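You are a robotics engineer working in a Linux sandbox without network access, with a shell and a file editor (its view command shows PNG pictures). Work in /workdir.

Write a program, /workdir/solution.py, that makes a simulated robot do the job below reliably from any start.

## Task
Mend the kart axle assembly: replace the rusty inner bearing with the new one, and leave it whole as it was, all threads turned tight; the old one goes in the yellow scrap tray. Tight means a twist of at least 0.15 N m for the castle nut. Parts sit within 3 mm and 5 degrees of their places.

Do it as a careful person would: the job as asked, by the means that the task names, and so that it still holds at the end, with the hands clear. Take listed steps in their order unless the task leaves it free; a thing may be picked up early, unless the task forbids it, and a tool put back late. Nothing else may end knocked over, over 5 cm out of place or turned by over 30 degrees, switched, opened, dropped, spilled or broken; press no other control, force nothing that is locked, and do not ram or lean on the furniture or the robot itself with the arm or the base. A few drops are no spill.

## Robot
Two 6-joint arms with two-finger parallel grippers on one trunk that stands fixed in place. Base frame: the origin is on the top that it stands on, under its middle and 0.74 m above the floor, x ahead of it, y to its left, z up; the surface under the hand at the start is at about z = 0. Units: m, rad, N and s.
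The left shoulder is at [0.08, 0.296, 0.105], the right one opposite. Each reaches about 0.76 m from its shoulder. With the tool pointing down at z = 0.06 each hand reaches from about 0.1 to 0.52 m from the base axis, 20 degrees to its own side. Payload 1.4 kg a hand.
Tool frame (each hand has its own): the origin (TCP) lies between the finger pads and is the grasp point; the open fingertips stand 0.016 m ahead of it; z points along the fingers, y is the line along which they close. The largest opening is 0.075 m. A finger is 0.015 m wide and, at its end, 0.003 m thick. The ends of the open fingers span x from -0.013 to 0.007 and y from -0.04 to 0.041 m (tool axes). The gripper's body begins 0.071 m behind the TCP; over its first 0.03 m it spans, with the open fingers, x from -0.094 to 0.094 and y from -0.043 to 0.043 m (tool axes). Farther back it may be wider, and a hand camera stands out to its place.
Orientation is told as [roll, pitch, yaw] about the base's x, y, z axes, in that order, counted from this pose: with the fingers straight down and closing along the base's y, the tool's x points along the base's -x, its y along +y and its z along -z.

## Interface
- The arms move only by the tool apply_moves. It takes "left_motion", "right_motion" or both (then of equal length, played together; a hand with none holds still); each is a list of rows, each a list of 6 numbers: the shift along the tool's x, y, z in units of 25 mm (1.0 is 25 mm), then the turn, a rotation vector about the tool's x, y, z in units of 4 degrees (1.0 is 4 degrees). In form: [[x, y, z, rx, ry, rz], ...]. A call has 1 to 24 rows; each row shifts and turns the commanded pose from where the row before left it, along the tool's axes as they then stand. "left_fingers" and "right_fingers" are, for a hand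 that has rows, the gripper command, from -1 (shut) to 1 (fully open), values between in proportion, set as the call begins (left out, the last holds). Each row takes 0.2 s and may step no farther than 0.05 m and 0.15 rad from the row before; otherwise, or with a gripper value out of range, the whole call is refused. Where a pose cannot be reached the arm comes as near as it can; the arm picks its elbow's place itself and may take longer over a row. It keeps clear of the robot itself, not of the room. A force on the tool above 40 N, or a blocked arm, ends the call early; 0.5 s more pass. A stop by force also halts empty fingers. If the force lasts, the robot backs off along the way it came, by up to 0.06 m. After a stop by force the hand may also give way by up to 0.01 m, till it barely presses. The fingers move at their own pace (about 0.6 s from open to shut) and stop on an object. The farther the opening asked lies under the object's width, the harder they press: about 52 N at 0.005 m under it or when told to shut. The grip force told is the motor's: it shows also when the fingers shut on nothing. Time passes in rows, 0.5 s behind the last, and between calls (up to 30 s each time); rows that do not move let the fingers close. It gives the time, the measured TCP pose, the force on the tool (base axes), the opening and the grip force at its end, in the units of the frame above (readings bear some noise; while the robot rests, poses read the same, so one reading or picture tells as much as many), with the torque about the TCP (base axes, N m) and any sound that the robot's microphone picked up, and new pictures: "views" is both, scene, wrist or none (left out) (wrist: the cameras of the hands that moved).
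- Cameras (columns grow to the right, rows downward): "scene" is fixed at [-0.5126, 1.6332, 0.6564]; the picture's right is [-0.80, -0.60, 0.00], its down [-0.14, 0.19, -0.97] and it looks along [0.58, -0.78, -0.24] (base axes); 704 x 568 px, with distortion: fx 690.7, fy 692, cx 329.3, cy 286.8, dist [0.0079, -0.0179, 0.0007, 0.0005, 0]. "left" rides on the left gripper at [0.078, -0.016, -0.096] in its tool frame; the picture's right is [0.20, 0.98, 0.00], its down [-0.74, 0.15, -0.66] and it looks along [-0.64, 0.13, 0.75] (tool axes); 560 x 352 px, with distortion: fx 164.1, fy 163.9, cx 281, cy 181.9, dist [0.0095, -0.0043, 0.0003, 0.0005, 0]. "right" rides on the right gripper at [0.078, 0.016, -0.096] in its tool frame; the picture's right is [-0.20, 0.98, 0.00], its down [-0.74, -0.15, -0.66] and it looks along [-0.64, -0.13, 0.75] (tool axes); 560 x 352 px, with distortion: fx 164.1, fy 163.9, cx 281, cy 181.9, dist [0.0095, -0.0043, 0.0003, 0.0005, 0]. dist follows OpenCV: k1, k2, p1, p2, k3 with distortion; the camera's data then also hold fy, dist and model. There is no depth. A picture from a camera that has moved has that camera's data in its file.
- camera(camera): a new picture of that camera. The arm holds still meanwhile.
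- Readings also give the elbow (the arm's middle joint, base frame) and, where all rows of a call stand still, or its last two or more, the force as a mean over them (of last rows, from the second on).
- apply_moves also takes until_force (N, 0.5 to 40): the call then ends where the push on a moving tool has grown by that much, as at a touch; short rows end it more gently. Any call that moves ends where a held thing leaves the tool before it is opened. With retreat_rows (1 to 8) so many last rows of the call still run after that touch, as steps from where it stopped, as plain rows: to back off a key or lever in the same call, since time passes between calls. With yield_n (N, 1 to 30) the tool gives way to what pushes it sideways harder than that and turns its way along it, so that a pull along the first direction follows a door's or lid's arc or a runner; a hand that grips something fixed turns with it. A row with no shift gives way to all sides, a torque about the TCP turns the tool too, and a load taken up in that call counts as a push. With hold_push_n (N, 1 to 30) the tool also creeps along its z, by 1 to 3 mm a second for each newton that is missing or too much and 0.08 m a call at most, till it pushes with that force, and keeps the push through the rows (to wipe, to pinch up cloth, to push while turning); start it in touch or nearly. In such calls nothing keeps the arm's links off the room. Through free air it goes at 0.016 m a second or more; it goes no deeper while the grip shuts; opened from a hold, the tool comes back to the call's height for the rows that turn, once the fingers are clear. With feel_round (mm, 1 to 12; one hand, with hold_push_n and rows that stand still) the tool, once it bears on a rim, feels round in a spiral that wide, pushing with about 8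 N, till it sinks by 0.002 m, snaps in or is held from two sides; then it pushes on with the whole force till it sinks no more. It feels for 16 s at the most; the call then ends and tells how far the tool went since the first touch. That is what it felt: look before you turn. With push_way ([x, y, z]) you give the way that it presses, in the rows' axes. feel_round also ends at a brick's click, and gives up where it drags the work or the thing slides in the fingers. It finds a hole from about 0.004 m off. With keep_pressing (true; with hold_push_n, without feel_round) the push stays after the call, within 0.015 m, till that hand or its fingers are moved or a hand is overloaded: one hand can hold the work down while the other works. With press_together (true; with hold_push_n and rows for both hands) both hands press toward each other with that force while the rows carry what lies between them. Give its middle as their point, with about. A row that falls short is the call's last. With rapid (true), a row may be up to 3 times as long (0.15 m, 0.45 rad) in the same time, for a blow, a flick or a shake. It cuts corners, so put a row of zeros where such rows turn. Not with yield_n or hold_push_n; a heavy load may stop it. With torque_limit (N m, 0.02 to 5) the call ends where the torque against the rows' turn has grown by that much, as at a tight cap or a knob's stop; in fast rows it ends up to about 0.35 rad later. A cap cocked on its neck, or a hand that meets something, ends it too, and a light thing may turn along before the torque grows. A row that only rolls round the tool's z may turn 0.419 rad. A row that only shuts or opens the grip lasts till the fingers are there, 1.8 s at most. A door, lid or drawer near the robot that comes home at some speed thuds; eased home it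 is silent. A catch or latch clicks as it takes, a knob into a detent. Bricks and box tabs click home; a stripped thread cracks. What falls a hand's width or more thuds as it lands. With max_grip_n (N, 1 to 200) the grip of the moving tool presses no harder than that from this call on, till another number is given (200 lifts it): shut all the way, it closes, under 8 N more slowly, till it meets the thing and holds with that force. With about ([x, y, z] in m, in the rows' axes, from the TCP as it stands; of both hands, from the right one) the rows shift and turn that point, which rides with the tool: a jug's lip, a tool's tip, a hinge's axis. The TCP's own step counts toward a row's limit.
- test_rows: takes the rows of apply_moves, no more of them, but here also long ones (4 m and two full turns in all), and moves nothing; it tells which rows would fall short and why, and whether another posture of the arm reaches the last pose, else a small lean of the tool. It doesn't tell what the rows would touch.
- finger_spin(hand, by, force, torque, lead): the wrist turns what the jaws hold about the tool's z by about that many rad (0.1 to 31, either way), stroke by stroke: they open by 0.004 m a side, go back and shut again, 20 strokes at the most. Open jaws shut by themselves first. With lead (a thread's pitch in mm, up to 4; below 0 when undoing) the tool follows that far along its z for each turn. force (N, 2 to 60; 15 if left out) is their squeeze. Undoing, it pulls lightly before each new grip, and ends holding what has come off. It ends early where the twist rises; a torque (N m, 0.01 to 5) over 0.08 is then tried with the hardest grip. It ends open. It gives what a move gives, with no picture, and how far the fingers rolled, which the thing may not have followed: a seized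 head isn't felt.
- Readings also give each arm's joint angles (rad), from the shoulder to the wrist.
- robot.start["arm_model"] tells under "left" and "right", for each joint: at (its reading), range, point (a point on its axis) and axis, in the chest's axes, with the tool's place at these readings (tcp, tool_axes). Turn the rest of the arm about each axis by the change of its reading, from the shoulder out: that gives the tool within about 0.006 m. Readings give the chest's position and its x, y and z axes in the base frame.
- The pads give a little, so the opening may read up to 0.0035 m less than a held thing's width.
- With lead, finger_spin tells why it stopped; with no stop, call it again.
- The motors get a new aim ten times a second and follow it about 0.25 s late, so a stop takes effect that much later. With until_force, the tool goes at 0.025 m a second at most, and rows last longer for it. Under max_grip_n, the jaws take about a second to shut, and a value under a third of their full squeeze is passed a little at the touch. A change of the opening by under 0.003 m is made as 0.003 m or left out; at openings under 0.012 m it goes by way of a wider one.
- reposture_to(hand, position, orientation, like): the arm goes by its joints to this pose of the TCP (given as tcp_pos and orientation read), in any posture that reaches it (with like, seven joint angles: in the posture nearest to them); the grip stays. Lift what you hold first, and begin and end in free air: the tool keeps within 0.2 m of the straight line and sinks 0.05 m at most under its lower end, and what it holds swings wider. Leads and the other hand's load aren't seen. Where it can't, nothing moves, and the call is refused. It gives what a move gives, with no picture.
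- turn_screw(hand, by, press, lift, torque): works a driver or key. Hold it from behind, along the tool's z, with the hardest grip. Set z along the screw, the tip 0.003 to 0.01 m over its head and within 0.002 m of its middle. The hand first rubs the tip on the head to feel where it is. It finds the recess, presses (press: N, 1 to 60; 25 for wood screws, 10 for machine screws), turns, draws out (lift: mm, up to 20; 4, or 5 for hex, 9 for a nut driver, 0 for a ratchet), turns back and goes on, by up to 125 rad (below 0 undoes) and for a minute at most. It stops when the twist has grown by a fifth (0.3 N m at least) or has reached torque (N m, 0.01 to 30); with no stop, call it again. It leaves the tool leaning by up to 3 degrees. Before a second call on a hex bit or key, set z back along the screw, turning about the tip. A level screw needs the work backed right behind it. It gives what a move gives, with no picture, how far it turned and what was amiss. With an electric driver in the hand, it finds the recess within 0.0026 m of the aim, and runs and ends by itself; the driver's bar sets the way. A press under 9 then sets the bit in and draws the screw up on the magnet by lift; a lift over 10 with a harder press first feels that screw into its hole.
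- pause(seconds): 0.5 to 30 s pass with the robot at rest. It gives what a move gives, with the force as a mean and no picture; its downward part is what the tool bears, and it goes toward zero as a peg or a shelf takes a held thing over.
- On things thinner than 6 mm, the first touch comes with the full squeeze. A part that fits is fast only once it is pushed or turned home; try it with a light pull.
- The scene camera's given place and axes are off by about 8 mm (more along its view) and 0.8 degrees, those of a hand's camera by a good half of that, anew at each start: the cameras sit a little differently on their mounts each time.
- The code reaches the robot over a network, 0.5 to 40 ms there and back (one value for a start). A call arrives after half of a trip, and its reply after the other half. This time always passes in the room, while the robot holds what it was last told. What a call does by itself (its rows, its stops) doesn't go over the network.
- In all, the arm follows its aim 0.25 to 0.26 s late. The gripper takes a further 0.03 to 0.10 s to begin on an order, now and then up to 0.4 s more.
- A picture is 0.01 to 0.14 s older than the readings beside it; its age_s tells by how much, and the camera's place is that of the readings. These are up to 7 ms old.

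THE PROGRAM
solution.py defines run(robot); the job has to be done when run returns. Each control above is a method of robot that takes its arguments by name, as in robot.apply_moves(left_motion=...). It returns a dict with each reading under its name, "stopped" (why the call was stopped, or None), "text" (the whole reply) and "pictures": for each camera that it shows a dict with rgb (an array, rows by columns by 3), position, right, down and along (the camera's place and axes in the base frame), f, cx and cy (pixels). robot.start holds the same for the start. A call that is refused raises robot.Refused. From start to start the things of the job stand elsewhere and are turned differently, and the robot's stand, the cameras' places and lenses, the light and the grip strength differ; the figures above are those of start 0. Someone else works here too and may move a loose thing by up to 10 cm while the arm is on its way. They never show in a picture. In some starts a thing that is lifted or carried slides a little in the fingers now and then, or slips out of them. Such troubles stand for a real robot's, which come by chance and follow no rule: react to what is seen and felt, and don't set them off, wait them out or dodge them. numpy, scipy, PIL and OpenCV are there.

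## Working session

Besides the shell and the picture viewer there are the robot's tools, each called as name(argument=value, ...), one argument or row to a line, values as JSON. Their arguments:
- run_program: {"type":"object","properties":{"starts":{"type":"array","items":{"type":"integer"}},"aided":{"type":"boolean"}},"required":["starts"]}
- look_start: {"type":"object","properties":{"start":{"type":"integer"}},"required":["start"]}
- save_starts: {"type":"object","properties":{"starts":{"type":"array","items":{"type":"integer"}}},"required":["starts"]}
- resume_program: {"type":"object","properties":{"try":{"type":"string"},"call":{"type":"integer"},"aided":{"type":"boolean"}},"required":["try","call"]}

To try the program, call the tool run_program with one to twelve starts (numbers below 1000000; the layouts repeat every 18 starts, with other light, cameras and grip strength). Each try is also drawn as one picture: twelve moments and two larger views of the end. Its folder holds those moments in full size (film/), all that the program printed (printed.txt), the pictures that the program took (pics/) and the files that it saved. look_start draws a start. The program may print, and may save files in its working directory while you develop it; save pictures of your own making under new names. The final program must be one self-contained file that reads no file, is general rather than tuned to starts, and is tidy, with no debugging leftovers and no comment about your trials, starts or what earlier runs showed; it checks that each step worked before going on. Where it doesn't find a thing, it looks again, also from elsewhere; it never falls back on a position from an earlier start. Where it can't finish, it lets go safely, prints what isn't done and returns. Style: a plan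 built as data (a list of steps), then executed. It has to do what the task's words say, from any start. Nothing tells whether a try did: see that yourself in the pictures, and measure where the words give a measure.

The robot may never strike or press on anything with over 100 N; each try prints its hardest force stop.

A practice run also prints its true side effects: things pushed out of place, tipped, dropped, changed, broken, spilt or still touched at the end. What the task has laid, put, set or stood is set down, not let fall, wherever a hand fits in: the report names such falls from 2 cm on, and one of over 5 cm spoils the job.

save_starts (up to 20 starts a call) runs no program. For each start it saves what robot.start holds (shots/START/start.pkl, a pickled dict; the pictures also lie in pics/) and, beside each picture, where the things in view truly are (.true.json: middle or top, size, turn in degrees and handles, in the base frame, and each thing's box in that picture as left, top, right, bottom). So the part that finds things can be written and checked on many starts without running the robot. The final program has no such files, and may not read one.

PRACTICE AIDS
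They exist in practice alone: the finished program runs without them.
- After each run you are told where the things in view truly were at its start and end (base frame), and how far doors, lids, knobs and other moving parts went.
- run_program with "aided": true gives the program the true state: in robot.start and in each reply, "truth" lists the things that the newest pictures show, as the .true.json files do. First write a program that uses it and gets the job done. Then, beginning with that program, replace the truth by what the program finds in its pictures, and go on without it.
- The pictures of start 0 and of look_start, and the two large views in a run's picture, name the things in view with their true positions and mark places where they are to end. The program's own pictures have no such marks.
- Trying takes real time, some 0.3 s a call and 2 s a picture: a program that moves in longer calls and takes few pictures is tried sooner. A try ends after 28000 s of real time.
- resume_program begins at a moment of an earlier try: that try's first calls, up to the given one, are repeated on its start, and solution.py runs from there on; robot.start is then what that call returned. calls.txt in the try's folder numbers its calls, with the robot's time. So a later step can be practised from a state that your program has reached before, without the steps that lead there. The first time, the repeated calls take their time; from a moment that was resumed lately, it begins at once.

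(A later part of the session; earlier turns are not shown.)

```bash
cd /workdir && cat dev/p2b.py dev/p2c.py dev/dbg.py dev/x3.py
```

```text
# ---------------------------------------------------------------- the parts

@dataclass(eq=False)
class Part:
    """A round part. Lengths are in m, heights count from its bottom."""

    name: str
    steps: list     # (radius, bottom, top) of each step of its outside
    rings: list     # radii of further circles on its top
    colour: str
    patch: tuple    # (radius, height) of a circle that shows this colour
    seat: float     # height of its bottom on the axle
    hold: float     # height of the fingertips that hold it
    width: float    # what the opening reads then
    gap: float      # opening with which the fingers come and go
    lean: float = 0.3
    weights: tuple = (1, 1, 0.8)    # of the tones whose edges outline it

    @property
    def radius(self):
        return max(step[0] for step in self.steps)

    @property
    def height(self):
        return self.steps[-1][2]

    def drums(self, p):
        return [(p[0], p[1], radius, p[2] + bottom, p[2] + top) for radius, bottom, top in self.steps]

    def outline(self, eye):
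        """Points and tangents of the edges that show from an eye in the part's own frame."""
        points, tangents = [], []
        for radius, z in [(s[0], z) for s in self.steps for z in s[1:]] + [(r, self.height) for r in self.rings]:
            out = circle(1.0, 0.0, int(12 + 1000 * radius))
            points.append(out * radius + UP * z)
            tangents.append(np.cross(UP, out))
        for radius, bottom, top in self.steps:
            for sign in (-1, 1):
                angle = bearing(eye) + sign * math.acos(min(1.0, radius / math.hypot(*eye[:2])))
                z = np.arange(bottom + 0.002, top - 0.001, 0.004)
                points.append(heading(angle) * radius + z[:, None] * UP)
                tangents.append(np.tile(UP, (len(z), 1)))
        points, tangents = np.vstack(points), np.vstack(tangents)
        seen = ~hidden(eye, points, self.drums((0, 0, 0)), -0.0004)
        return points[seen], tangents[seen]


CAP = Part("dust cap", [(0.0253, 0, 0.047)], [], "grey", (0.014, 0.049), 0.085, 0.018, 0.0503, OPEN, weights=(2, 2, 0.8))
NUT = Part("castle nut", [(0.0127, 0, 0.0138)], [], "brass", (0.008, 0.008), 0.111, 0.002, 0.023, 0.04, weights=(1, 2, 0.2))
COLLAR = Part("collar", [(0.0127, 0, 0.009)], [0.008], "black", (0.0103, 0.009), 0.101, 0.001, 0.024, 0.034)
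OUTER = Part("outer bearing", [(0.0162, 0, 0.008), (0.02, 0.008, 0.016)], [0.016, 0.0107, 0.0076], "black", (0.0133, 0.016), 0.085, 0.0105, 0.038, 0.054)
HUB = Part("hub", [(0.05, 0.0086, 0.0117), (0.026, 0.0117, 0.047), (0.023, 0.047, 0.055)], [0.017], "red", (0.045, 0.012), 0.038, 0.034, 0.0506, 0.062)
SPACER = Part("spacer", [(0.0126, 0, 0.0365)], [0.0102], "brass", (0.006, 0.018), 0.048, 0.021, 0.0239, 0.04)
OLD = Part("rusty bearing", [(0.021, 0, 0.012)], [0.019, 0.0127, 0.0102], "rust", (0.019, 0.007), 0.036, 0.0025, 0.04, 0.056, 0.5)
NEW = Part("new bearing", [(0.021, 0, 0.012)], [0.0188, 0.0124], "blue", (0.0156, 0.012), 0.036, 0.001, 0.04, 0.056, 0.5)


def agreement(view, part, pose, shifts, softness, covers=()):
    """How well the picture's edges agree with a part's outline at a pose, for each of several shifts (1 at best)."""
    points, tangents = part.outline(pose.inverse()(view.pose.p))
    points, tangents = pose(points), tangents @ pose.R.T
    pixels, normals = view.normals(points, tangents)
    keep = view.shows(pixels) & ~hidden(view.pose.p, points, covers, 0.001)
    if keep.sum() < max(12, 0.3 * len(keep)):
        return np.zeros(len(shifts))
    xx, xy, yy = np.moveaxis(view.sample(view.slopes(part.weights), view.project(points[keep] + shifts[:, None])), -1, 0)
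    u, v = normals[keep].T
    across = xx * u * u + 2 * xy * u * v + yy * v * v
    return ((2 * across - xx - yy) / np.sqrt((xx + yy + 1e-6) * (xx + yy + softness ** 2))).mean(1)


def lattice(reach, step, *axes):
    """Shifts on a grid along some axes."""
    line = np.arange(-round(reach / step), round(reach / step) + 1) * step
    return np.stack(np.meshgrid(*[line] * len(axes)), -1).reshape(-1, len(axes)) @ np.array(axes, float)


def fit_part(view, part, pose, reach, axes, covers=()):
    """Shifts a part along some axes to where the picture shows it; gives its pose and the agreement there."""
    for span, step, softness in ((reach, 0.001, 0.04), (0.0015, 0.00025, 0.15)):
        shifts = lattice(span, step, *axes)
        pose = pose.shifted(shifts[agreement(view, part, pose, shifts, softness, covers).argmax()])
    return pose, agreement(view, part, pose, np.zeros((1, 3)), 0.04, covers)[0]


# ---------------------------------------------------------------- finding things

TRAY_AREA, TRAY_FLOOR, TRAY_TOP = 0.012, 0.004, 0.028
CELL = 0.002
PLAN_VIEW = lattice(0.45, CELL, *FLAT).reshape(451, 451, 3)


def from_above(view, colour, z, covers=()):
    """A level grid about the camera, and where on it the picture shows a colour."""
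    points = PLAN_VIEW + at(view.pose.p, z)
    pixels = view.project(points)
    mask = view.sample(view.coloured(colour), pixels) * view.shows(pixels)
    mask[mask > 0] *= ~hidden(view.pose.p, points[mask > 0], covers, 0.004)
    return points, mask


def candidates(view, part, bottom, covers=()):
    """Places where a part's colour shows in a patch of its size, best first."""
    points, mask = from_above(view, part.colour, bottom + part.patch[1], covers)
    size = round((1.6 * part.radius + 0.005) / CELL)
    distance = np.hypot(*np.mgrid[-size - 1:size + 2, -size - 1:size + 2])
    inner, outer = (np.maximum(0, 1 - np.abs(distance - radius)) for radius in (part.patch[0] / CELL, size))
    share = cv2.filter2D(mask, -1, inner / inner.sum() - outer / outer.sum())
    share[(np.linalg.norm(points - view.pose.p, axis=2) > 0.5) | (np.linalg.norm(points, axis=2) > 0.45)] = 0
    peaks = []
    while len(peaks) < 5 and share.max() > 0.22:
        row, column = np.unravel_index(share.argmax(), share.shape)
        peaks.append(at(points[row, column], 0.0))
        cv2.circle(share, (int(column), int(row)), size // 2, 0, -1)
    return peaks


def colour_share(view, part, pose):
    return view.sample(view.coloured(part.colour), view.project(pose(circle(*part.patch, 24)))[None]).mean()


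def find_part(view, part, covers, heaps, hint=None):
    """Where a part stands on the table, clear of the axle and of tall heaps; places near the hint count for more."""
    best, found = 0.5, None
    for guess in candidates(view, part, 0.0, covers) + ([] if hint is None else [hint]):
        pose, score = fit_part(view, part, Pose(guess), 0.012, FLAT, covers)
        if hint is not None:
            score += 0.1 - np.linalg.norm(pose.p - hint)
        clear = np.linalg.norm(pose.p) > part.radius + 0.018 and overlap(pose.p[None], AXLE + heaps, 0.02) < 0.1
        if score > best and clear and colour_share(view, part, pose) > 0.2:
            best, found = score, pose.p
    return found


def shows_on_axle(view, part, seat):
    shaft = [] if part in (NUT, CAP) else [(0, 0, 0.006, OLD.seat, AXLE_TIP)]
    pose, score = fit_part(view, part, Pose(seat), 0.002, FLAT, shaft)
    return score + colour_share(view, part, pose) > 1.0


def find_studs(views, covers):
    """The bearing of the hub's four studs, which show against its red flange."""
    points = np.vstack([circle(STUD_CIRCLE, FLANGE_TOP + z, 720) for z in (0.004, 0.009, 0.014)])
    pale = seen = 0
    for view in views:
        pixels = view.project(points)
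        backed = np.linalg.norm(view.on_level(pixels, FLANGE_TOP)[:, :2], axis=1) < FLANGE_RADIUS - 0.002
        clear = backed & view.shows(pixels) & ~hidden(view.pose.p, points, [drum for drum in covers if drum[2] < STUD_CIRCLE])
        pale += ((1 - view.sample(view.coloured("red"), pixels[None])[0]) * clear).reshape(-1, 180).sum(0)
        seen += clear.reshape(-1, 180).sum(0)
    return gaussian_filter1d(pale / np.maximum(seen, 1), 10, mode="wrap").argmax() * math.tau / 720


def find_tray(view, covers):
    """The share of the yellow tray that the picture shows, and the corners of that piece."""
    inside = True
    for z in (0.002, TRAY_TOP):
        points, mask = from_above(view, "yellow", z, covers)
        mask = np.uint8((mask > 0.5) & (np.linalg.norm(points, axis=2) < 0.45))
        count, labels, stats, _ = cv2.connectedComponentsWithStats(cv2.morphologyEx(mask, cv2.MORPH_CLOSE, np.ones((5, 5))))
        if count < 2:
            return 0.0, None
        patch = np.uint8(labels == 1 + stats[1:, cv2.CC_STAT_AREA].argmax())
        inside &= cv2.fillConvexPoly(patch, cv2.convexHull(cv2.findNonZero(patch)), 1) > 0
    if not inside.any():
        return 0.0, None
    corners = cv2.boxPoints(cv2.minAreaRect(np.float32(points[inside][:, :2])))
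    return inside.sum() * CELL ** 2 / TRAY_AREA, np.c_[corners, np.zeros(4)]


import pickle, time as _time, functools, traceback
np.set_printoptions(suppress=True, linewidth=200)
def mm(v): return np.round(np.asarray(v)*1000,1)
def dg(v): return np.round(np.degrees(v),1)
_LOGF=open('trace.txt','w'); _N=[0]; SHOTS=[]; _STACK=[]; _T=[0.0]; _JOB=[None]
def note(*a): print('#',*a,file=_LOGF,flush=True)
def _show(a):
    if isinstance(a,Part): return a.name
    if isinstance(a,Hand): return a.side
    if isinstance(a,Pose): return f'P{mm(a.p)}{dg(attitude(a))}'
    if isinstance(a,np.ndarray): return str(mm(a)) if a.size<=3 else f'arr{mm(a.mean(0))}'
    if isinstance(a,(float,np.floating)): return str(round(float(a),4))
    if isinstance(a,tuple): return '('+','.join(map(_show,a))+')'
    if isinstance(a,list): return f'list{len(a)}'
    if isinstance(a,View): return f'view{getattr(a,"n","")}'
    if isinstance(a,dict): return ''.join(h.side[0] for h in a)
    if callable(a): return ''
    return str(a)
_call=Hand.call
def _traced(self, control, **a):
    r=_call(self, control, **a); _N[0]+=1; _T[0]=r.get('time',0)
    if control!='camera':
        e=self.read_pose().minus(self.command); p=self.pose()
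        extra=[l for l in r['text'].split('\n') if not l.startswith(('left_','right_','time','chest','head','truth','pictures','stops so far')) and 'joints allow' not in l]
        print(_N[0],self.side[0],r['time'],'at',mm(p.p),dg(attitude(p)),'lag',mm(e[:3]),dg(e[3:]),'F',self.reading('force'),'Tz',self.reading('ft_torque')[2],'w',round(self.width*1000,1),'rows',len(a.get(self.side+'_motion',[])),' | '.join(extra)[:300],file=_LOGF,flush=True)
    else: print(_N[0],self.side[0],'picture',file=_LOGF,flush=True)
    return r
Hand.call=_traced
_picture=Hand.picture
def _kept(self):
    v=_picture(self); v.truth=self.reply.get('truth'); v.n=_N[0]
    b=_JOB[0].bench if _JOB[0] else None
    v.rec=dict(n=v.n,side=self.side,rgb=v.image.astype(np.uint8),K=v.K,dist=v.dist,p=v.pose.p,R=v.pose.R,truth=v.truth,blocked=np.packbits(v.blocked),width=self.width,tag='/'.join(_STACK),drums=b and b.drums(),lying=b and {k.name:x for k,x in b.lying.items()})
    SHOTS.append(v.rec); return v
Hand.picture=_kept
_place=Hand.place
def _placed(self,view):
    _place(self,view)
    if hasattr(view,'rec'): view.rec.update(p=view.pose.p,R=view.pose.R)
Hand.place=_placed
def _wrap(owner,name,stack=False):
    f=owner[name] if isinstance(owner,dict) else getattr(owner,name)
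    @functools.wraps(f)
    def g(*a,**k):
        args=' '.join(_show(x) for x in (a if isinstance(owner,dict) else a[1:]))
        if stack: _STACK.append(f'{name} {args}'[:32].strip()); note('>'*len(_STACK),name,args)
        try: r=f(*a,**k)
        except Exception as e:
            note('!!',name,args,repr(e)); raise
        finally:
            if stack: _STACK.pop()
        if not stack or r is not None: note('  =',name,args,'->',_show(r))
        return r
    if isinstance(owner,dict): owner[name]=g
    else: setattr(owner,name,g)
for _n in 'calibrate locate locate_tray pick_up lift close_on set_down park take_off unscrew screw_on recover rest leave_on_axle align'.split(): _wrap(Job,_n,True)
for _n in 'choose_grip free_spot tighten nut_is_loose'.split(): _wrap(Job,_n)
for _n in 'lower is_allowed feel_round'.split(): _wrap(Hand,_n)
_fs=fit_stand
def fit_stand(view,*a):
    r=_fs(view,*a); note('  stand share',round(r[0],2)); return r
_fse=fit_seat
def fit_seat(*a):
    r=_fse(*a); note('  seat share',round(r[0],2)); return r
_fp=find_part
def find_part(view,part,covers,solids,hint=None):
    r=_fp(view,part,covers,solids,hint)
    note('  find',part.name,'view',view.n,'hint',_show(hint),'->',_show(r),'' if r is None else round(float(agreement(view,part,Pose(r),np.zeros((1,3)),0.04,covers)[0]),2)); return r
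_ft=find_tray
def find_tray(view,covers):
    r=_ft(view,covers); note('  tray view',view.n,round(r[0],2),_show(r[1])); return r
def _extra(job,tag):
    _STACK.append(tag); v=job.hand.picture(); _STACK.pop(); h=job.hand
    v.rec.update(tool=(h.pose().p,h.pose().R),offset=h.load and h.load.offset,held=h.load and h.load.part.name)
_soa=shows_on_axle
def shows_on_axle(view,part,seat):
    pose,s=fit_part(view,part,Pose(seat),0.002,FLAT,[] if part in (NUT,CAP) else [(0,0,0.006,OLD.seat,AXLE_TIP)]); note('* on%.2f'%(s+colour_share(view,part,pose))); return _soa(view,part,seat)
_fst=find_studs
def find_studs(*a):
    r=_fst(*a); note('* studs%.1f'%math.degrees(r)); return r
_of=Job.offer
def _of2(self,seat,yaw,*a):
    self.travel(self.hand.load.tool(UP*(self.bench.top()+0.018),yaw)); _extra(self,'held'); return _of(self,seat,yaw,*a)
Job.offer=_of2
_attempt=attempt
def attempt(job,robot,action,*arguments):
    _JOB[0]=job; name=' '.join([action.__name__]+[_show(a) for a in arguments]); note('=====',name)
    if STOP_AT and name.startswith(STOP_AT): raise KeyboardInterrupt
    def logged(job,*a):
        try: action(job,*a)
        except Exception as e:
            print(f'[{_T[0]:.0f}s #{_N[0]}] {name}: {e!r}'); note('!!!!',name,repr(e)); raise
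    return _attempt(job,robot,logged,*arguments)
_run=run
def run(robot):
    try: _run(robot)
    except KeyboardInterrupt: pass
    except Exception: print(traceback.format_exc()[-1200:])
    finally:
        print(f'end {_T[0]:.0f}s calls {_N[0]} cpu {_time.process_time():.0f}',[ (h.side[0],h.calibrated) for h in _JOB[0].hands])
        pickle.dump(dict(shots=SHOTS,bare=_JOB[0].bench.bare),open('shots.pkl','wb'))

# forced drops: each listed (part, where) is let go once, after a lift of 30..45 mm, in the middle of the motion
import random
_rng=random.Random(); _pending=set(DROPS); _from={}
_take=Hand.take
def _take2(self,part,point):
    _take(self,part,point); self.drop=None
    key=(part.name,'axle' if np.hypot(*point[:2])<0.01 else 'table')
    if key in _pending and not (part is NUT and key[1]=='axle' and _JOB[0].bench.undone<THREAD-0.002): self.drop=(key,self.read_pose().p[2]+_rng.uniform(*LIFT.get(key,(0.03,0.045))))
Hand.take=_take2
_pr=Hand.play_rows
def _pr2(self,rows,opening=None,**o):
    if self.load and getattr(self,'drop',None) and opening is None and self.load.part not in _JOB[0].bench.mounted:
        key,z=self.drop; pose=self.command; zs=[]
        for r in rows[::-1]:
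            zs.append(pose.p[2]); pose=pose*Pose(np.array(r[:3])*0.025,spin(np.radians(np.array(r[3:])*4))).inverse()
        zs=zs[::-1]; k=next((i for i,a in enumerate(zs) if a>z),None)
        if k is not None:
            _pending.discard(key); self.drop=None; w=self.width; load=self.load
            if k: _pr(self,rows[:k],**o)
            self.call('apply_moves',**{self.side+'_motion':rows[k:k+3],self.side+'_fingers':min(1,2*(w+0.006)/OPEN-1)})
            self.call('apply_moves',**{self.side+'_motion':[[0.0]*6]*4})
            v=self.picture(); t=[t for t in v.truth or [] if t['name'].split()[-1]==load.part.name.split()[-1] or load.part.name.split()[0] in t['name']]
            print('DROP',key,f'#{_N[0]}',mm(self.load_place()),[(x['name'][:12],x['centre'],x.get('tilt')) for x in t if 'centre' in x and 'leaflet' not in x['name'] and load.part.name.split()[0] in x['name']])
            self.command=self.read_pose()
            return _pr(self,[[0.0]*6],0.0)
    return _pr(self,rows,opening,**o)
Hand.play_rows=_pr2
```

```bash
cd /workdir && cat dev/p1.py
```

```text
import math
from dataclasses import dataclass
from functools import cached_property
from itertools import product

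import cv2
import numpy as np
from scipy.ndimage import binary_opening, distance_transform_edt, gaussian_filter1d, maximum_filter1d
from scipy.spatial.transform import Rotation

ORIGIN = np.zeros(3)
UP = np.array([0.0, 0.0, 1.0])
FLAT = np.eye(3)[:2]
DOWN = np.diag([-1.0, 1.0, -1.0])
JOINTS = [0, 1, 3, 4, 5, 6]
OPEN = 0.075
TIP = 0.016


class Mishap(Exception):
    """A step went wrong."""


class Lost(Mishap):
    """A part is gone from the place where it was last known to be."""

    def __init__(self, part, place):
        super().__init__(f"the {part.name} is lost")
        self.part, self.place = part, place


# ---------------------------------------------------------------- geometry

def spin(vector):
    return cv2.Rodrigues(np.asarray(vector, float))[0]


def turn_of(matrix):
    return Rotation.from_matrix(matrix).as_rotvec()


def heading(yaw):
    return np.array([math.cos(yaw), math.sin(yaw), 0.0])


def bearing(vector):
    return math.atan2(vector[1], vector[0])


def circle(radius, z, count):
    angles = np.arange(count) * 2 * math.pi / count
    return np.c_[radius * np.cos(angles), radius * np.sin(angles), np.full(count, z)]


def at(xy, z):
    return np.array([xy[0], xy[1], z])


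def unit(vectors):
    return vectors / (np.linalg.norm(vectors, axis=-1, keepdims=True) + 1e-12)


def aim(yaw, lean=0.0):
    """Tool axes with level jaws and the fingers leaning from straight down toward the heading yaw."""
    return spin([0, 0, yaw]) @ spin([0, -lean, 0]) @ DOWN


def attitude(pose):
    """The yaw and the lean of a tool's pose."""
    yaw = math.atan2(-pose.R[0, 1], pose.R[1, 1])
    return yaw, math.atan2(pose.R[:, 2] @ heading(yaw), -pose.R[2, 2])


def overlap(points, drums, margin):
    """How far points have to rise to clear upright drums (x, y, radius, bottom, top)."""
    drums = np.array(drums)
    near = np.linalg.norm(points[:, None, :2] - drums[:, :2], axis=2) < drums[:, 2] + margin
    return max(0.0, np.max(near * (drums[:, 4] + margin - points[:, 2:])))


class Pose:
    """A rigid transform."""

    def __init__(self, p=(0, 0, 0), R=None):
        self.p = np.array(p, float)
        self.R = np.eye(3) if R is None else R

    def __mul__(self, other):
        return Pose(self.p + self.R @ other.p, self.R @ other.R)

    def __call__(self, points):
        return self.p + np.asarray(points) @ self.R.T

    def inverse(self):
        return Pose(-self.R.T @ self.p, self.R.T)

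    def shifted(self, step):
        return Pose(self.p + step, self.R)

    def nudged(self, x):
        return Pose(self.p + x[:3], spin(x[3:6]) @ self.R)

    def minus(self, other):
        return np.r_[self.p - other.p, turn_of(self.R @ other.R.T)]


class Chain:
    """Kinematics of one arm, as its motors read it."""

    def __init__(self, start, side):
        model, chest = start["arm_model"][side], np.array(start["chest position"])
        self.rest = np.array(model["at"])[JOINTS]
        self.limits = np.array(model["range"])[JOINTS]
        self.points = np.array(model["point"])[JOINTS] + chest
        self.axes = unit(np.array(model["axis"])[JOINTS])
        self.tool = Pose(model["tcp"] + chest, Rotation.from_matrix(np.transpose(model["tool_axes"])).as_matrix())

    def forward(self, q):
        """The tool's pose, and a point and the direction of each joint's axis."""
        frame, points, axes = Pose(), [], []
        for point, axis, angle in zip(self.points, self.axes, q - self.rest):
            points.append(frame(point))
            axes.append(frame.R @ axis)
            R = spin(axis * angle)
            frame = frame * Pose(point - R @ point, R)
        return frame * self.tool, np.array(points), np.array(axes)

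    def solve(self, pose):
        """Joint angles for a pose, and the room left to the nearest limit (below 0: out of reach)."""
        flat = pose.p - self.points[0]
        q = np.array([math.atan2(flat[1], flat[0]) * self.axes[0, 2], 0.3, 1.6, 1.1, 1.57, 0.0])
        for _ in range(40):
            tool, points, axes = self.forward(q)
            error = pose.minus(tool) * [1, 1, 1, 0.3, 0.3, 0.3]
            if np.abs(error).max() < 2e-5:
                room = np.minimum(q - self.limits[:, 0], self.limits[:, 1] - q)
                return q, min(room.min(), q[2] - 0.45)
            jac = np.vstack([np.cross(axes, tool.p - points).T, 0.3 * axes.T])
            step = np.linalg.solve(jac.T @ jac + 1e-5 * np.eye(6), jac.T @ error)
            q = q + step * min(1.0, 0.5 / np.abs(step).max())
        return q, -1.0


# ---------------------------------------------------------------- pictures

# Ranges of the three tones of View.tones.
COLOURS = {"grey": [(-0.25, -0.06), (0.07, 0.28), (-0.7, 2)], "black": [(-0.22, 0.02), (-0.04, 0.25), (-4, -0.35)],
           "red": [(0.22, 2), (-0.06, 0.4), (-4, 0.3)], "blue": [(-2, -0.15), (0.28, 3), (-4, 1)],
           "brass": [(-0.1, 0.36), (-3, -0.25), (-4, 1)], "rust": [(0.08, 1), (-0.7, -0.02), (-4, -0.5)],
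           "yellow": [(-0.1, 0.3), (-3, -0.42), (-4, 1)], "wood": [(-0.06, 0.09), (-0.14, 0.07), (-1.0, 0.6)]}


class View:
    """A picture with its lens and the pose of its camera."""

    def __init__(self, picture):
        self.image = np.asarray(picture["rgb"], np.float32)
        axes = np.transpose([picture["right"], picture["down"], picture["along"]])
        self.given = Pose(picture["position"], Rotation.from_matrix(axes).as_matrix())
        self.pose = self.given
        self.K = np.array([[picture["f"], 0, picture["cx"]], [0, picture.get("fy", picture["f"]), picture["cy"]], [0, 0, 1.0]])
        self.dist = np.array(picture.get("dist", np.zeros(5)), float)
        self.blocked = np.zeros(self.image.shape[:2], np.uint8)
        self.known_slopes = {}

    @cached_property
    def tones(self):
        """Per pixel the logarithms of red over green, blue over green and green, each less that of the table."""
        red, green, blue = np.moveaxis(np.log(cv2.GaussianBlur(self.image, (0, 0), 0.6) + 8), -1, 0)
        tones = np.dstack([red - green, blue - green, green])
        wood = (red - blue > 0.1) & (red - blue < 0.7) & (np.abs(red + blue - 2 * green) < 0.2) & (green > np.median(green) - 0.3)
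        return tones - np.median(tones[wood | ~wood.any()], axis=0)

    def coloured(self, colour):
        """The mask of one of the COLOURS."""
        low, high = np.transpose(COLOURS[colour])
        return (((self.tones > low) & (self.tones < high)).all(2) & (self.blocked == 0)).astype(np.float32)

    def slopes(self, weights):
        """Products of the tones' slopes (uu, uv, vv), summed with these weights."""
        if weights not in self.known_slopes:
            du, dv = np.gradient(self.tones * np.float32(weights), axis=(1, 0))
            self.known_slopes[weights] = np.dstack([(du * du).sum(2), (du * dv).sum(2), (dv * dv).sum(2)])
        return self.known_slopes[weights]

    def project(self, points, pose=None):
        pose = pose or self.pose
        local = (np.asarray(points) - pose.p) @ pose.R
        x, y = np.moveaxis(local[..., :2] / np.maximum(local[..., 2:], 1e-3), -1, 0)
        k1, k2, p1, p2, k3 = self.dist
        r2 = np.minimum(x * x + y * y, 5.0)
        gain = 1 + r2 * (k1 + r2 * (k2 + r2 * k3))
        u = x * gain + 2 * p1 * x * y + p2 * (r2 + 2 * x * x)
        v = y * gain + p1 * (r2 + 2 * y * y) + 2 * p2 * x * y
        return np.stack([u * self.K[0, 0] + self.K[0, 2], v * self.K[1, 1] + self.K[1, 2]], -1)

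    def rays(self, pixels):
        flat = cv2.undistortPoints(np.asarray(pixels, float).reshape(-1, 1, 2), self.K, self.dist).reshape(-1, 2)
        return unit(np.c_[flat, np.ones(len(flat))] @ self.pose.R.T)

    def on_level(self, pixels, z):
        rays = self.rays(pixels)
        return self.pose.p + rays * ((z - self.pose.p[2]) / np.minimum(rays[:, 2], -1e-3))[:, None]

    def sample(self, image, pixels):
        grid = np.asarray(pixels, np.float32)
        return cv2.remap(image, grid[..., 0], grid[..., 1], cv2.INTER_LINEAR, borderMode=cv2.BORDER_REPLICATE)

    def shows(self, pixels):
        """Which pixels lie in the picture and are not covered by the hand or its load."""
        size = np.array(self.image.shape[1::-1])
        u, v = np.moveaxis(np.clip(np.round(pixels), 0, size - 1).astype(int), -1, 0)
        return ((pixels > 3) & (pixels < size - 4)).all(-1) & (self.blocked[v, u] == 0)

    def block(self, points, pose=None, margin=3):
        """Marks the outline of a convex body as covered."""
        hull = cv2.convexHull(np.clip(self.project(points, pose), -2000, 2000).round().astype(np.int32))
        cv2.fillConvexPoly(self.blocked, hull, 1)
        cv2.polylines(self.blocked, [hull], True, 1, 2 * margin)

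    def normals(self, points, tangents, pose=None):
        pixels = self.project(points, pose)
        along = unit(self.project(points + tangents * 1e-4, pose) - pixels)
        return pixels, along[..., ::-1] * [1, -1]

    def edges(self, points, tangents, colours, reach, pose=None):
        """Seeks each model point's edge along its normal; colours weigh the change (all zero: any change)."""
        pixels, normals = self.normals(points, tangents, pose)
        steps = np.arange(-reach - 3, reach + 3.01, 0.5)
        line = pixels[:, None] + normals[:, None] * steps[:, None]
        along = normals[:, None, ::-1] * [1, -1]
        profile = sum(self.sample(self.image, line + k * along) for k in (-1, 0, 1)) / 3
        slope = 2 * gaussian_filter1d(profile, 1.4, axis=1, order=1)
        colours = np.broadcast_to(colours, (len(points), 3))
        change = np.where(colours.any(1)[:, None], (slope * colours[:, None]).sum(2), np.linalg.norm(slope, axis=2) / 1.7)
        peak = (change[:, 6:-6] * np.exp(-0.5 * (steps[6:-6] / reach) ** 2)).argmax(1) + 6
        row = np.arange(len(points))
        for _ in range(2):
            peak += (change[row, peak + 1] > change[row, peak]).astype(int) - (change[row, peak - 1] > change[row, peak])
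        before, top, after = change[row, peak - 1], change[row, peak], change[row, peak + 1]
        offset = steps[peak] + 0.25 * (before - after) / np.minimum(before - 2 * top + after, -1e-6)
        strength = top * ((top >= before) & (top >= after) & self.shows(pixels))
        return pixels + normals * np.clip(offset, -reach - 2, reach + 2)[:, None], normals, strength

    def best_shift(self, points, tangents, colours, reach, pose=None, blur=2.0):
        """The shift of the whole outline, in pixels, that lays it best on the picture's edges."""
        pixels, normals = self.normals(points, tangents, pose)
        smooth = cv2.GaussianBlur(self.image, (0, 0), blur)
        slopes = [np.pad(g * (self.blocked == 0)[..., None], ((2 * reach,) * 2, (2 * reach,) * 2, (0, 0)))
                  for g in np.gradient(smooth, axis=(1, 0))]
        score = np.zeros((2 * reach + 1,) * 2)
        for (u, v), normal, colour in zip(pixels.round().astype(int) + reach, normals, np.broadcast_to(colours, (len(points), 3))):
            du, dv = (s[max(v, 0):v + 2 * reach + 1, max(u, 0):u + 2 * reach + 1] for s in slopes)
            if min(u, v) >= 0 and du.shape[:2] == score.shape:
                score += np.clip((du * normal[0] + dv * normal[1]) @ colour, -5, 6)
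        return np.array(np.unravel_index(score.argmax(), score.shape))[::-1] - reach


def hidden(eye, points, drums, pad=0.002):
    """Which points lie behind one of the drums."""
    result = np.zeros(len(points), bool)
    sight = eye - points
    rise = np.where(np.abs(sight[:, 2]) < 1e-9, 1e-9, sight[:, 2])
    for x, y, radius, bottom, top in drums:
        a, b = (bottom - pad - points[:, 2]) / rise, (top + pad - points[:, 2]) / rise
        first, last = np.maximum(np.minimum(a, b), 0), np.minimum(np.maximum(a, b), 1)
        offset = points[:, :2] - [x, y]
        nearest = -(offset * sight[:, :2]).sum(1) / ((sight[:, :2] ** 2).sum(1) + 1e-12)
        nearest = np.clip(nearest, first, np.maximum(first, last))
        result |= (last > first) & (np.linalg.norm(offset + sight[:, :2] * nearest[:, None], axis=1) < radius + pad)
    return result


def settle(misfit, x, spread, width, rounds=4):
    """Robust least squares of pixel misfits, with a prior on x about zero (spread: its covariance)."""
    prior = np.linalg.inv(spread)
    for _ in range(rounds):
        residual = misfit(x)
        jac = np.transpose([(misfit(x + 1e-5 * step) - residual) / 1e-5 for step in np.eye(len(x))]).reshape(-1, len(x))
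        weight = 1 / (1 + (residual / width) ** 2) / max(width, 0.5) ** 2
        information, pull = jac.T @ (jac * weight[:, None]), -jac.T @ (weight * residual)
        goal = information @ x + pull
        x = np.linalg.solve(information + prior, goal)
    return x, information, goal
```

```bash
cd /workdir && cat runs/023_start1/printed.txt; grep -n '^#' runs/023_start1/trace.txt | sed -n '/set_aside collar/,/set_aside hub/p' | cut -c1-220 | head -120
```

```text
DROP ('dust cap', 'axle') #48 [ -1.4  -0.4 131.8] [('dust cap', [0.264, -0.071, 0.112], 0)]
[61s #50] set_aside dust cap: Lost('the dust cap is lost')
DROP ('castle nut', 'axle') #179 [  1.7   0.6 149.1] [('castle nut', [0.325, 0.067, 0.012], 90)]
[285s #181] set_aside castle nut: Lost('the castle nut is lost')
DROP ('collar', 'axle') #203 [  2.1   1.9 144.8] [('axle collar', [0.265, -0.07, 0.106], 0)]
[308s #205] set_aside collar: Lost('the collar is lost')
DROP ('outer bearing', 'axle') #266 [  0.9   0.9 147.8] [('flanged oute', [0.265, -0.07, 0.093], 0)]
[400s #268] set_aside outer bearing: Lost('the outer bearing is lost')
DROP ('hub', 'axle') #309 [-0.4 -1.2 88.1] [('kart hub', [0.265, -0.071, 0.066], 0)]
[446s #311] set_aside hub: Lost('the hub is lost')
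DROP ('spacer', 'axle') #360 [ -1.4  -0.4 105.4] [('bearing spac', [0.265, -0.07, 0.066], 0)]
[499s #362] set_aside spacer: Lost('the spacer is lost')
DROP ('rusty bearing', 'axle') #404 [-1.6 -2.4 90.9] [('rusty inner ', [0.265, -0.07, 0.042], 0)]
[547s #406] scrap rusty bearing: Lost('the rusty bearing is lost')
end 575s calls 429 cpu 32 [('r', True), ('l', True)]
248:# ===== set_aside collar
249:# > take_off collar rl
252:#   stand share 0.92
259:#   = lower P[ -1.1  -1.4 112.2][51.8 17.2] -> 0.0066
271:# !! take_off collar rl Lost('the collar is lost')
272:# !!!! set_aside collar Lost('the collar is lost')
273:# > recover the collar is lost
275:# >> locate collar
278:#   find collar view 208 hint [2.2 1.9 0. ] -> None 
281:#   find collar view 210 hint [2.2 1.9 0. ] -> None 
284:#   find collar view 212 hint [2.2 1.9 0. ] -> None 
287:#   find collar view 214 hint [2.2 1.9 0. ] -> None 
290:#   find collar view 216 hint [2.2 1.9 0. ] -> None 
293:#   find collar view 218 hint [2.2 1.9 0. ] -> None 
296:#   find collar view 220 hint [2.2 1.9 0. ] -> None 
299:#   find collar view 222 hint [2.2 1.9 0. ] -> None 
300:# >>> rest 
304:# >>> calibrate 
313:#   seat share 0.88
315:#   stand share 0.93
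318:#   stand share 0.96
321:#   stand share 0.99
324:#   stand share 0.88
327:#   stand share 0.78
330:#   stand share 0.84
333:#   stand share 0.88
334:#   = calibrate  -> list7
337:#   find collar view 248 hint [2.2 1.9 0. ] -> None 
340:#   find collar view 250 hint [2.2 1.9 0. ] -> [ -29.5 -119.6    0. ] 0.57
341:# ===== set_aside outer bearing
342:# > take_off outer bearing rl
343:# >> rest 
349:#   stand share 0.93
354:#   = lower P[ -1.1  -1.4 112.7][51.8 17.2] -> -0.0019
364:# !! take_off outer bearing rl Lost('the outer bearing is lost')
365:# !!!! set_aside outer bearing Lost('the outer bearing is lost')
366:# > recover the outer bearing is lost
368:# >> locate outer bearing
371:#   stand share 0.95
372:# * on1.65
373:# > take_off outer bearing rl
376:#   stand share 0.93
380:#   = lower P[ -1.1  -1.4 112.7][51.8 17.2] -> -0.0003
387:# > park 
388:#   = is_allowed P[-120.7  -22.4   87.8][73.4 17.5] P[-120.7  -22.4   27.8][73.4 17.5] -> True
389:#   = free_spot  -> ([-120.  -20.    0.],1.2814)
390:# >> set_down [-120.  -20.    0.] 1.2814
401:#   = lower P[-120.7  -22.4   17.8][73.4 17.5] -> 0.0082
405:#   find outer bearing view 295 hint [-120.4  -20.3    0. ] -> [-117.9  -14.3    0. ] 0.58
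406:# ===== set_aside hub
```

```bash
cd /workdir && cat dev/p2.py; cat tmp/v.py tmp/summ.py tmp/lib.py
```

```text
# ---------------------------------------------------------------- known shapes

PLATE_HALF, PLATE_BOTTOM, PLATE_TOP = 0.0614, 0.0027, 0.0073
FLANGE_RADIUS, FLANGE_BOTTOM, FLANGE_TOP, STUD_CIRCLE = 0.05, 0.0466, 0.0497, 0.037
AXLE_TIP, THREAD, PITCH = 0.125, 0.009, 0.0015
AXLE = [(0, 0, 0.021, 0, 0.036), (0, 0, 0.01, 0.036, AXLE_TIP)]
TO_WOOD, FROM_RED, TO_LIGHT, ANY = (1, 0, -0.5), (-1, 1.25, 0), (0.34, 0.33, 0.33), (0, 0, 0)

# A finger's corners in tool axes, y counted outward from its pad.
FINGER = np.array([[-0.0599, 0.0032, -0.045], [-0.0066, 0, 0.0144], [0.0065, 0, 0.016], [0.0065, 0.0026, 0.016],
                   [0.0065, 0.0074, -0.0107], [0.0065, 0.0206, -0.042], [0.0065, 0.003, -0.062], [0.0065, 0.026, -0.062],
                   [-0.06, 0.024, -0.062]])
FINGER_EDGES = [(0, 1, 14), (1, 2, 2), (2, 3, 1), (3, 4, 8), (4, 5, 10)]
PALM = np.mgrid[-0.07:0.011:2j, -0.075:0.075:2j, -0.1:-0.054:2j].reshape(3, -1).T
RAIL = np.mgrid[-0.06:0.011:5j, -0.055:0.055:7j, -0.07:-0.058:2j].reshape(3, -1).T
BODY = np.mgrid[-0.094:0.094:11j, -0.043:0.043:6j, -0.1:-0.071:2j].reshape(3, -1).T
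CAMERA = np.mgrid[0.06:0.1:3j, -0.04:0.04:5j, -0.13:-0.085:3j].reshape(3, -1).T


def finger(sign, width):
    return (FINGER + [0, width / 2, 0]) * [1, sign, 1]


def grasp(point, tips, yaw, lean):
    """The tool's pose with its pads over a point and the fingertips at a height."""
    rise = TIP * math.cos(lean) + 0.0065 * math.sin(lean)
    return Pose(at(point, tips + rise) - heading(yaw) * (0.013 * math.sin(lean) - 0.002), aim(yaw, lean))


def hand_points(pose, width):
    """Points all over the gripper."""
    edges = [np.linspace(*finger(sign, width)[[a, b]], 7) for sign in (-1, 1) for a, b in ((0, 1), (2, 6), (3, 5), (5, 7), (7, 8))]
    return pose(np.vstack(edges + [RAIL, BODY, CAMERA]))


def finger_outline(width, eye):
    points, tangents = [], []
    for sign in (-1, 1):
        corners = finger(sign, width)
        inner_face_seen = sign * eye[1] < width / 2 - 0.005
        for a, b, count in FINGER_EDGES[0 if inner_face_seen else 2:]:
            points += [corners[a] + (corners[b] - corners[a]) * u for u in np.linspace(0, 1, count + 2)[1:-1]]
            tangents += [sign * unit(corners[b] - corners[a])] * count
    return np.array(points), np.array(tangents)


def stand_outline(eye, turn, drums, with_flange):
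    """The visible outline of the base plate and, while the hub is on, of its flange."""
    points, tangents = [], []
    for side in range(4):
        out, along = heading(turn + side * math.pi / 2), heading(turn + (side + 1) * math.pi / 2)
        z = PLATE_BOTTOM if eye @ out > PLATE_HALF else PLATE_TOP
        points += [(out + along * u) * PLATE_HALF + UP * z for u in np.linspace(-0.92, 0.92, 24)]
        tangents += [-along] * 24
    colours = [TO_WOOD] * len(points)
    seen = ~hidden(eye, np.array(points), drums, 0.004)
    if with_flange:
        ring = [heading(a) for a in np.linspace(0, 2 * math.pi, 60, endpoint=False)]
        rim = [out * FLANGE_RADIUS + UP * (FLANGE_BOTTOM if eye @ out > FLANGE_RADIUS else FLANGE_TOP) for out in ring]
        seen = np.r_[seen, ~hidden(eye, np.array(rim), [d for d in drums if d[2] < 0.04])]
        points, tangents, colours = points + rim, tangents + [np.cross(out, UP) for out in ring], colours + [FROM_RED] * 60
    return np.array(points)[seen], np.array(tangents)[seen], np.array(colours)[seen]


# ---------------------------------------------------------------- calibration

class Calibration:
    """Where an arm truly is in the frame of the axle's base plate, learnt from its camera's pictures.

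    The unknowns are joint offsets, the camera's seat, the arm's foot, the tool's seat, sag, and the play of the first joint.
    """

    OFFSET, SEAT, FOOT, TOOL, SAG, PLAY = slice(0, 6), slice(6, 12), slice(12, 18), slice(18, 21), slice(21, 24), 24
    SPREAD = np.r_[[0.04] * 6, [0.006] * 3, [0.007] * 3, 0.025, 0.025, 0.012, 0.008, 0.008, 0.05, [0.0015] * 3, [0.02, 0.03, 0.02], 0.0005]
    MEAN = np.r_[np.zeros(21), 0.006, 0.018, 0.0, -0.0021]
    LOOSE = np.radians([0.08, 0.05, 0.05, 0.06, 0.08, 0.1])

    def __init__(self, chain, origin):
        self.chain, self.origin = chain, Pose(origin)
        self.x = self.MEAN.copy()
        self.covariance = np.diag(self.SPREAD ** 2)
        self.seat_fit = np.zeros((6, 6)), np.zeros(6)
        self.sightings = []

    def frames(self, q, play, x=None, slack=0.0):
        """The map from the read tool pose to the true one, and the joints' true axes."""
        x = self.x if x is None else x
        read, points, _ = self.chain.forward(q)
        lever = (read.p - 0.1 * read.R[:, 2] - points[1:4])[:, :2] @ unit((points[3] - points[0])[:2])
        angles = q + x[self.OFFSET] + slack
        angles[1:4] += x[self.SAG] * (lever - [0.25, 0.25, 0.0]) / 0.25
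        angles[0] += x[self.PLAY] * play
        true, points, axes = self.chain.forward(angles)
        foot = self.origin * Pose(self.chain.points[0] + x[self.FOOT][:3], spin(x[self.FOOT][3:])) * Pose(-self.chain.points[0])
        return foot * true * Pose(x[self.TOOL]) * read.inverse(), foot(points), axes @ foot.R.T

    def seat(self, given, x=None):
        """The camera's true pose in tool axes."""
        return given.nudged((self.x if x is None else x)[self.SEAT])

    def camera(self, shot, x=None):
        """The camera's pose for a picture and how it moves with each joint."""
        mapping, points, axes = self.frames(shot["q"], shot["play"], x)
        pose = mapping * shot["tool"] * self.seat(shot["seat"], x)
        return pose, np.vstack([np.cross(axes, pose.p - points).T, axes.T])

    def linearised(self, shot):
        pose, by_joint = self.camera(shot)
        by_x = np.transpose([self.camera(shot, self.x + 1e-5 * step)[0].minus(pose) / 1e-5 for step in np.eye(len(self.x))])
        return pose, by_x, by_joint

    def expect(self, shot):
        pose, by_x, by_joint = self.linearised(shot)
        return pose, by_x @ self.covariance @ by_x.T + (by_joint * self.LOOSE ** 2) @ by_joint.T

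    def learn(self, shot=None):
        """Takes in a measured camera pose; returns the joint slack that this picture alone calls for."""
        if shot:
            self.sightings.append(shot)
        slack = np.zeros(6)
        early = len(self.sightings) <= 8
        for _ in range(2 if early else 1):
            information = np.diag(self.SPREAD ** -2.0)
            goal = information @ self.MEAN
            information[self.SEAT, self.SEAT] += self.seat_fit[0]
            goal[self.SEAT] += self.seat_fit[1]
            for seen in self.sightings:
                if early or "terms" not in seen:
                    pose, by_x, by_joint = self.linearised(seen)
                    loose = (by_joint * self.LOOSE ** 2) @ by_joint.T
                    damp = np.linalg.inv(np.eye(6) + seen["information"] @ loose)
                    pull = damp @ (seen["goal"] - seen["information"] @ (pose.minus(seen["about"]) - by_x @ self.x))
                    seen["terms"] = by_x, by_joint, damp @ seen["information"], pull
                by_x, _, weight, pull = seen["terms"]
                information += by_x.T @ weight @ by_x
                goal += by_x.T @ pull
            self.covariance = np.linalg.inv(information)
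            self.x = self.covariance @ goal
        if shot:
            by_x, by_joint, weight, pull = shot["terms"]
            slack = self.LOOSE ** 2 * (by_joint.T @ (pull - weight @ by_x @ self.x))
        return slack


def without_last(information, goal, spread):
    """Drops the last unknown, the blur's widening of edges, from a fit."""
    share = information[:-1, -1] / (information[-1, -1] + spread ** -2)
    return information[:-1, :-1] - np.outer(share, information[-1, :-1]), goal[:-1] - share * goal[-1]


def fit_seat(shots):
    """Fits the camera's seat to the fingers' outline in pictures (view, given seat, opening)."""
    view, given, width = shots[0]
    spread = np.diag(np.r_[Calibration.SPREAD[Calibration.SEAT], 0.2] ** 2)
    best = None
    for depth in (-0.01, 0.0, 0.01):
        pose = given.shifted(given.R[:, 2] * depth)
        shift = view.best_shift(*finger_outline(width, pose.p), np.array(TO_LIGHT), 24, pose)
        x = np.r_[pose.p - given.p - given.R[:, :2] @ shift * 0.115 / view.K[0, 0], np.zeros(4)]
        for reach in (6, 4, 3, 2, 2):
            found = []
            for picture, seat, opening in shots:
                points, tangents = finger_outline(opening, seat.p + x[:3])
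                pixels, normals, strength = picture.edges(points, tangents, TO_LIGHT, reach, seat.nudged(x))
                found.append((picture, seat, points[strength > 4], pixels[strength > 4], normals[strength > 4], len(points)))

            def misfit(x):
                return np.concatenate([((v.project(p, s.nudged(x)) - m) * n).sum(1) + 0.25 + x[6] for v, s, p, m, n, _ in found])

            x, information, goal = settle(misfit, x, spread, 0.2 * reach)
        share = (np.abs(misfit(x)) < 0.6).sum() / sum(f[-1] for f in found)
        if best is None or share > best[0]:
            best = share, without_last(information, goal, 0.2)
    return best


def fit_stand(view, expected, spread, outline):
    """Fits the camera's pose to the base plate; gives the share of the outline that was found, and the fit."""
    x = np.zeros(7)
    jac = np.transpose([(view.project(UP * 0.02, expected.nudged(1e-5 * s)) - view.project(UP * 0.02, expected)) / 1e-5 for s in np.eye(6)])
    doubt = math.sqrt(np.trace(jac @ spread @ jac.T))
    if doubt > 2 and len(outline(expected.p)[0]):
        shift = view.best_shift(*outline(expected.p), int(min(50, 6 + 3 * doubt)), expected)
        x[:6] = spread @ jac.T @ np.linalg.solve(jac @ spread @ jac.T, shift)
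    prior = np.diag(np.r_[np.full(3, 0.0005), np.full(3, 0.001), 0.15] ** 2)
    prior[:6, :6] += spread
    for reach in (8, 5, 3, 2, 2) if doubt > 2 else (4, 2, 2):
        pose = expected.nudged(x)
        points, tangents, colours = outline(pose.p)
        count = view.shows(view.project(points, pose)).sum() if len(points) else 0
        if count < 20:
            return 0.0, None
        pixels, normals, strength = view.edges(points, tangents, colours, reach, pose)
        points, pixels, normals = (a[strength > 3.5] for a in (points, pixels, normals))

        def misfit(x):
            return ((view.project(points, expected.nudged(x)) - pixels) * normals).sum(1) + 0.25 + x[6]

        x, information, goal = settle(misfit, x, prior, 0.18 * reach)
    return (np.abs(misfit(x)) < 0.6).sum() / count, without_last(information, goal, 0.15)
import sys; exec(open('tmp/lib.py').read())
ims=[]
for a in sys.argv[1:]:
    run,n=a.split(':'); v=shot(run,int(n)); im=bgr(v); cv2.putText(im,a+' '+v.tag[-30:],(3,14),0,0.45,(0,255,255),1); ims.append(im)
tile(ims,2)
import sys,re
for run in sys.argv[1:]:
    print('---',run); cur=None; t=0; n=0; items=[]; t0=0; n0=0
    def flush():
        if cur: print(f'{cur[:22]:22s} #{n0:<4d}{t-t0:4.0f}s',' '.join(items)[:330])
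    for l in open(f'runs/{run}/trace.txt'):
        if l.startswith('# ====='): flush(); cur=l[8:].strip(); items=[]; t0=t; n0=n
        elif l[0]!='#':
            w=l.split(); n=int(w[0])
            if w[2]!='picture': t=float(w[2])
            if 'snap' in l: items.append('SNAP')
            if 'thud' in l: items.append('THUD')
            if 'reach' in l: items.append(f'REACH#{n}')
            if 'stopped' in l: items.append(f'STOP#{n}')
        elif '= lower' in l: items.append('L%.1f'%(float(l.split('->')[1])*1000))
        elif '!!!!' in l: items.append(f'!!#{n}'+l.split('(',1)[1].strip()[:45])
        elif 'stand share' in l: items.append('s'+l.split()[-1])
        elif l.startswith('#   find'):
            m=re.search(r'hint (None|\[.*?\]) -> (None|\[.*?\]) *(\S*)',l); 
            if m[2]=='None': items.append('f-')
            else:
                p=[float(x) for x in m[2][1:-1].split()]
                if m[1]=='None': items.append(f'f({p[0]:.0f},{p[1]:.0f}){m[3]}')
                else: h=[float(x) for x in m[1][1:-1].split()]; items.append(f'f({p[0]-h[0]:+.1f},{p[1]-h[1]:+.1f}){m[3]}')
        elif '= free_spot' in l: items.append('spot'+re.sub(r' +',' ',l.split('->')[1].strip()))
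        elif '= feel_round' in l: items.append('R'+l.split()[-1][0])
        elif '= tighten' in l: items.append('T'+l.split()[-1][0])
        elif '= nut_is_loose' in l: items.append('N'+l.split()[-1][0])
        elif 'tray view' in l and 'find_ass' not in cur: items.append('tray'+' '.join(l.split()[4:7]))
        elif l.startswith('# *'): items.append(l[3:].strip())
    flush()
import pickle
exec(open('dev/clean.py').read())
np.set_printoptions(suppress=True,linewidth=200)
HUBS={0:(.265,-.12),1:(.265,-.07),2:(.315,.03),5:(.315,.03),11:(.315,.03),3:(.165,-.07),4:(.315,-.07),10:(.315,-.07),6:(.215,-.02),7:(.315,-.12),14:(.315,-.12),8:(.315,-.02),9:(.215,.03),12:(.215,.03),13:(.265,-.02),15:(.265,.03),16:(.215,-.12),17:(.315,.08)}
def hub_of(run): return at(HUBS[int(run.split('start')[1])%18],0)
CACHE={}
def load(run):
    if run in CACHE: return CACHE[run]
    out=[]; d=pickle.load(open(f'runs/{run}/shots.pkl','rb'))
    for s in d['shots']:
        v=View.__new__(View); v.image=s['rgb'].astype(np.float32); v.K=s['K']; v.dist=s['dist']; v.pose=v.given=Pose(s['p'],s['R'])
        v.blocked=np.unpackbits(s['blocked']).reshape(v.image.shape[:2]); v.known_slopes={}; v.rec=s
        for k in ('truth','width','tag','n','drums','lying','side'): setattr(v,k,s[k])
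        v.H=hub_of(run); v.run=run; out.append(v)
    CACHE[run]=out; return out
def shot(run,n): return next(v for v in load(run) if v.n==n)
def bgr(v): return np.ascontiguousarray((255*(v.image[:,:,::-1]/255)**0.7).astype(np.uint8))
def rect(v,xy,z0,z1,w=0.03,S=6,grid=True):
    d=unit(at(xy,0)-at(v.pose.p,0)); s=np.cross(d,UP)
    U,Z=np.meshgrid(np.arange(-w*1000*S,w*1000*S)/S/1000,np.arange(z1*1000*S,z0*1000*S,-1)/S/1000)
    P=at(xy,0)+U[...,None]*s+Z[...,None]*UP
    g=v.project(P).astype(np.float32)
    im=cv2.remap(bgr(v),g[...,0],g[...,1],cv2.INTER_CUBIC)
    if grid:
        for z in np.arange(np.ceil(z0*100),z1*100):
            y=int((z1-z/100)*1000*S); cv2.putText(im,str(int(z*10)),(2,y),0,0.4,(0,255,255),1)
            for u in np.arange(-w*1000,w*1000,5): cv2.circle(im,(int((u+w*1000)*S),y),1,(0,255,0),-1)
    return im
def plan(v,xy,z,w=0.07,S=3):
    U,V=np.meshgrid(np.arange(-w*1000*S,w*1000*S)/S/1000,np.arange(-w*1000*S,w*1000*S)/S/1000)
    g=v.project(at(xy,z)+np.dstack([-V,-U,0*U])).astype(np.float32)
    return cv2.remap(bgr(v),g[...,0],g[...,1],cv2.INTER_CUBIC)
NAMES={'dust cap':CAP,'castle nut':NUT,'axle collar':COLLAR,'flanged outer bearing':OUTER,'kart hub':HUB,'bearing spacer tube':SPACER,'rusty inner bearing':OLD,'new bearing':NEW}
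PARTS={p.name:p for p in NAMES.values()}
def truths(v):
    return {NAMES[t['name']]:(at(np.array(t['centre'])-v.H,t['foot_top_z'][0]),t) for t in v.truth or [] if t['name'] in NAMES and 'centre' in t}
def overlay(v,part,pose,w=45,S=3,label=''):
    P,_=part.outline(pose.inverse()(v.pose.p)); px=v.project(pose(P)); c=np.clip(px.mean(0),0,[559,351]).astype(int)
    im=cv2.copyMakeBorder(bgr(v),w,w,w,w,0)[c[1]:c[1]+2*w,c[0]:c[0]+2*w]
    im=cv2.resize(im,None,fx=S,fy=S,interpolation=cv2.INTER_CUBIC)
    for p in px: cv2.circle(im,tuple(((p-c+w+.5)*S).astype(int)),1,(0,255,0),-1)
    cv2.putText(im,label,(3,12),0,0.42,(0,255,255),1); return im
def tile(ims,cols,out='tmp/s.png'):
    while len(ims)%cols: ims.append(np.zeros_like(ims[0]))
    cv2.imwrite(out,np.vstack([np.hstack(ims[i:i+cols]) for i in range(0,len(ims),cols)]))
```

```bash
cd /workdir && python3 tmp/v.py 023_start1:250 023_start1:208 023_start1:248 023_start1:295
```

```text
(no output)
```

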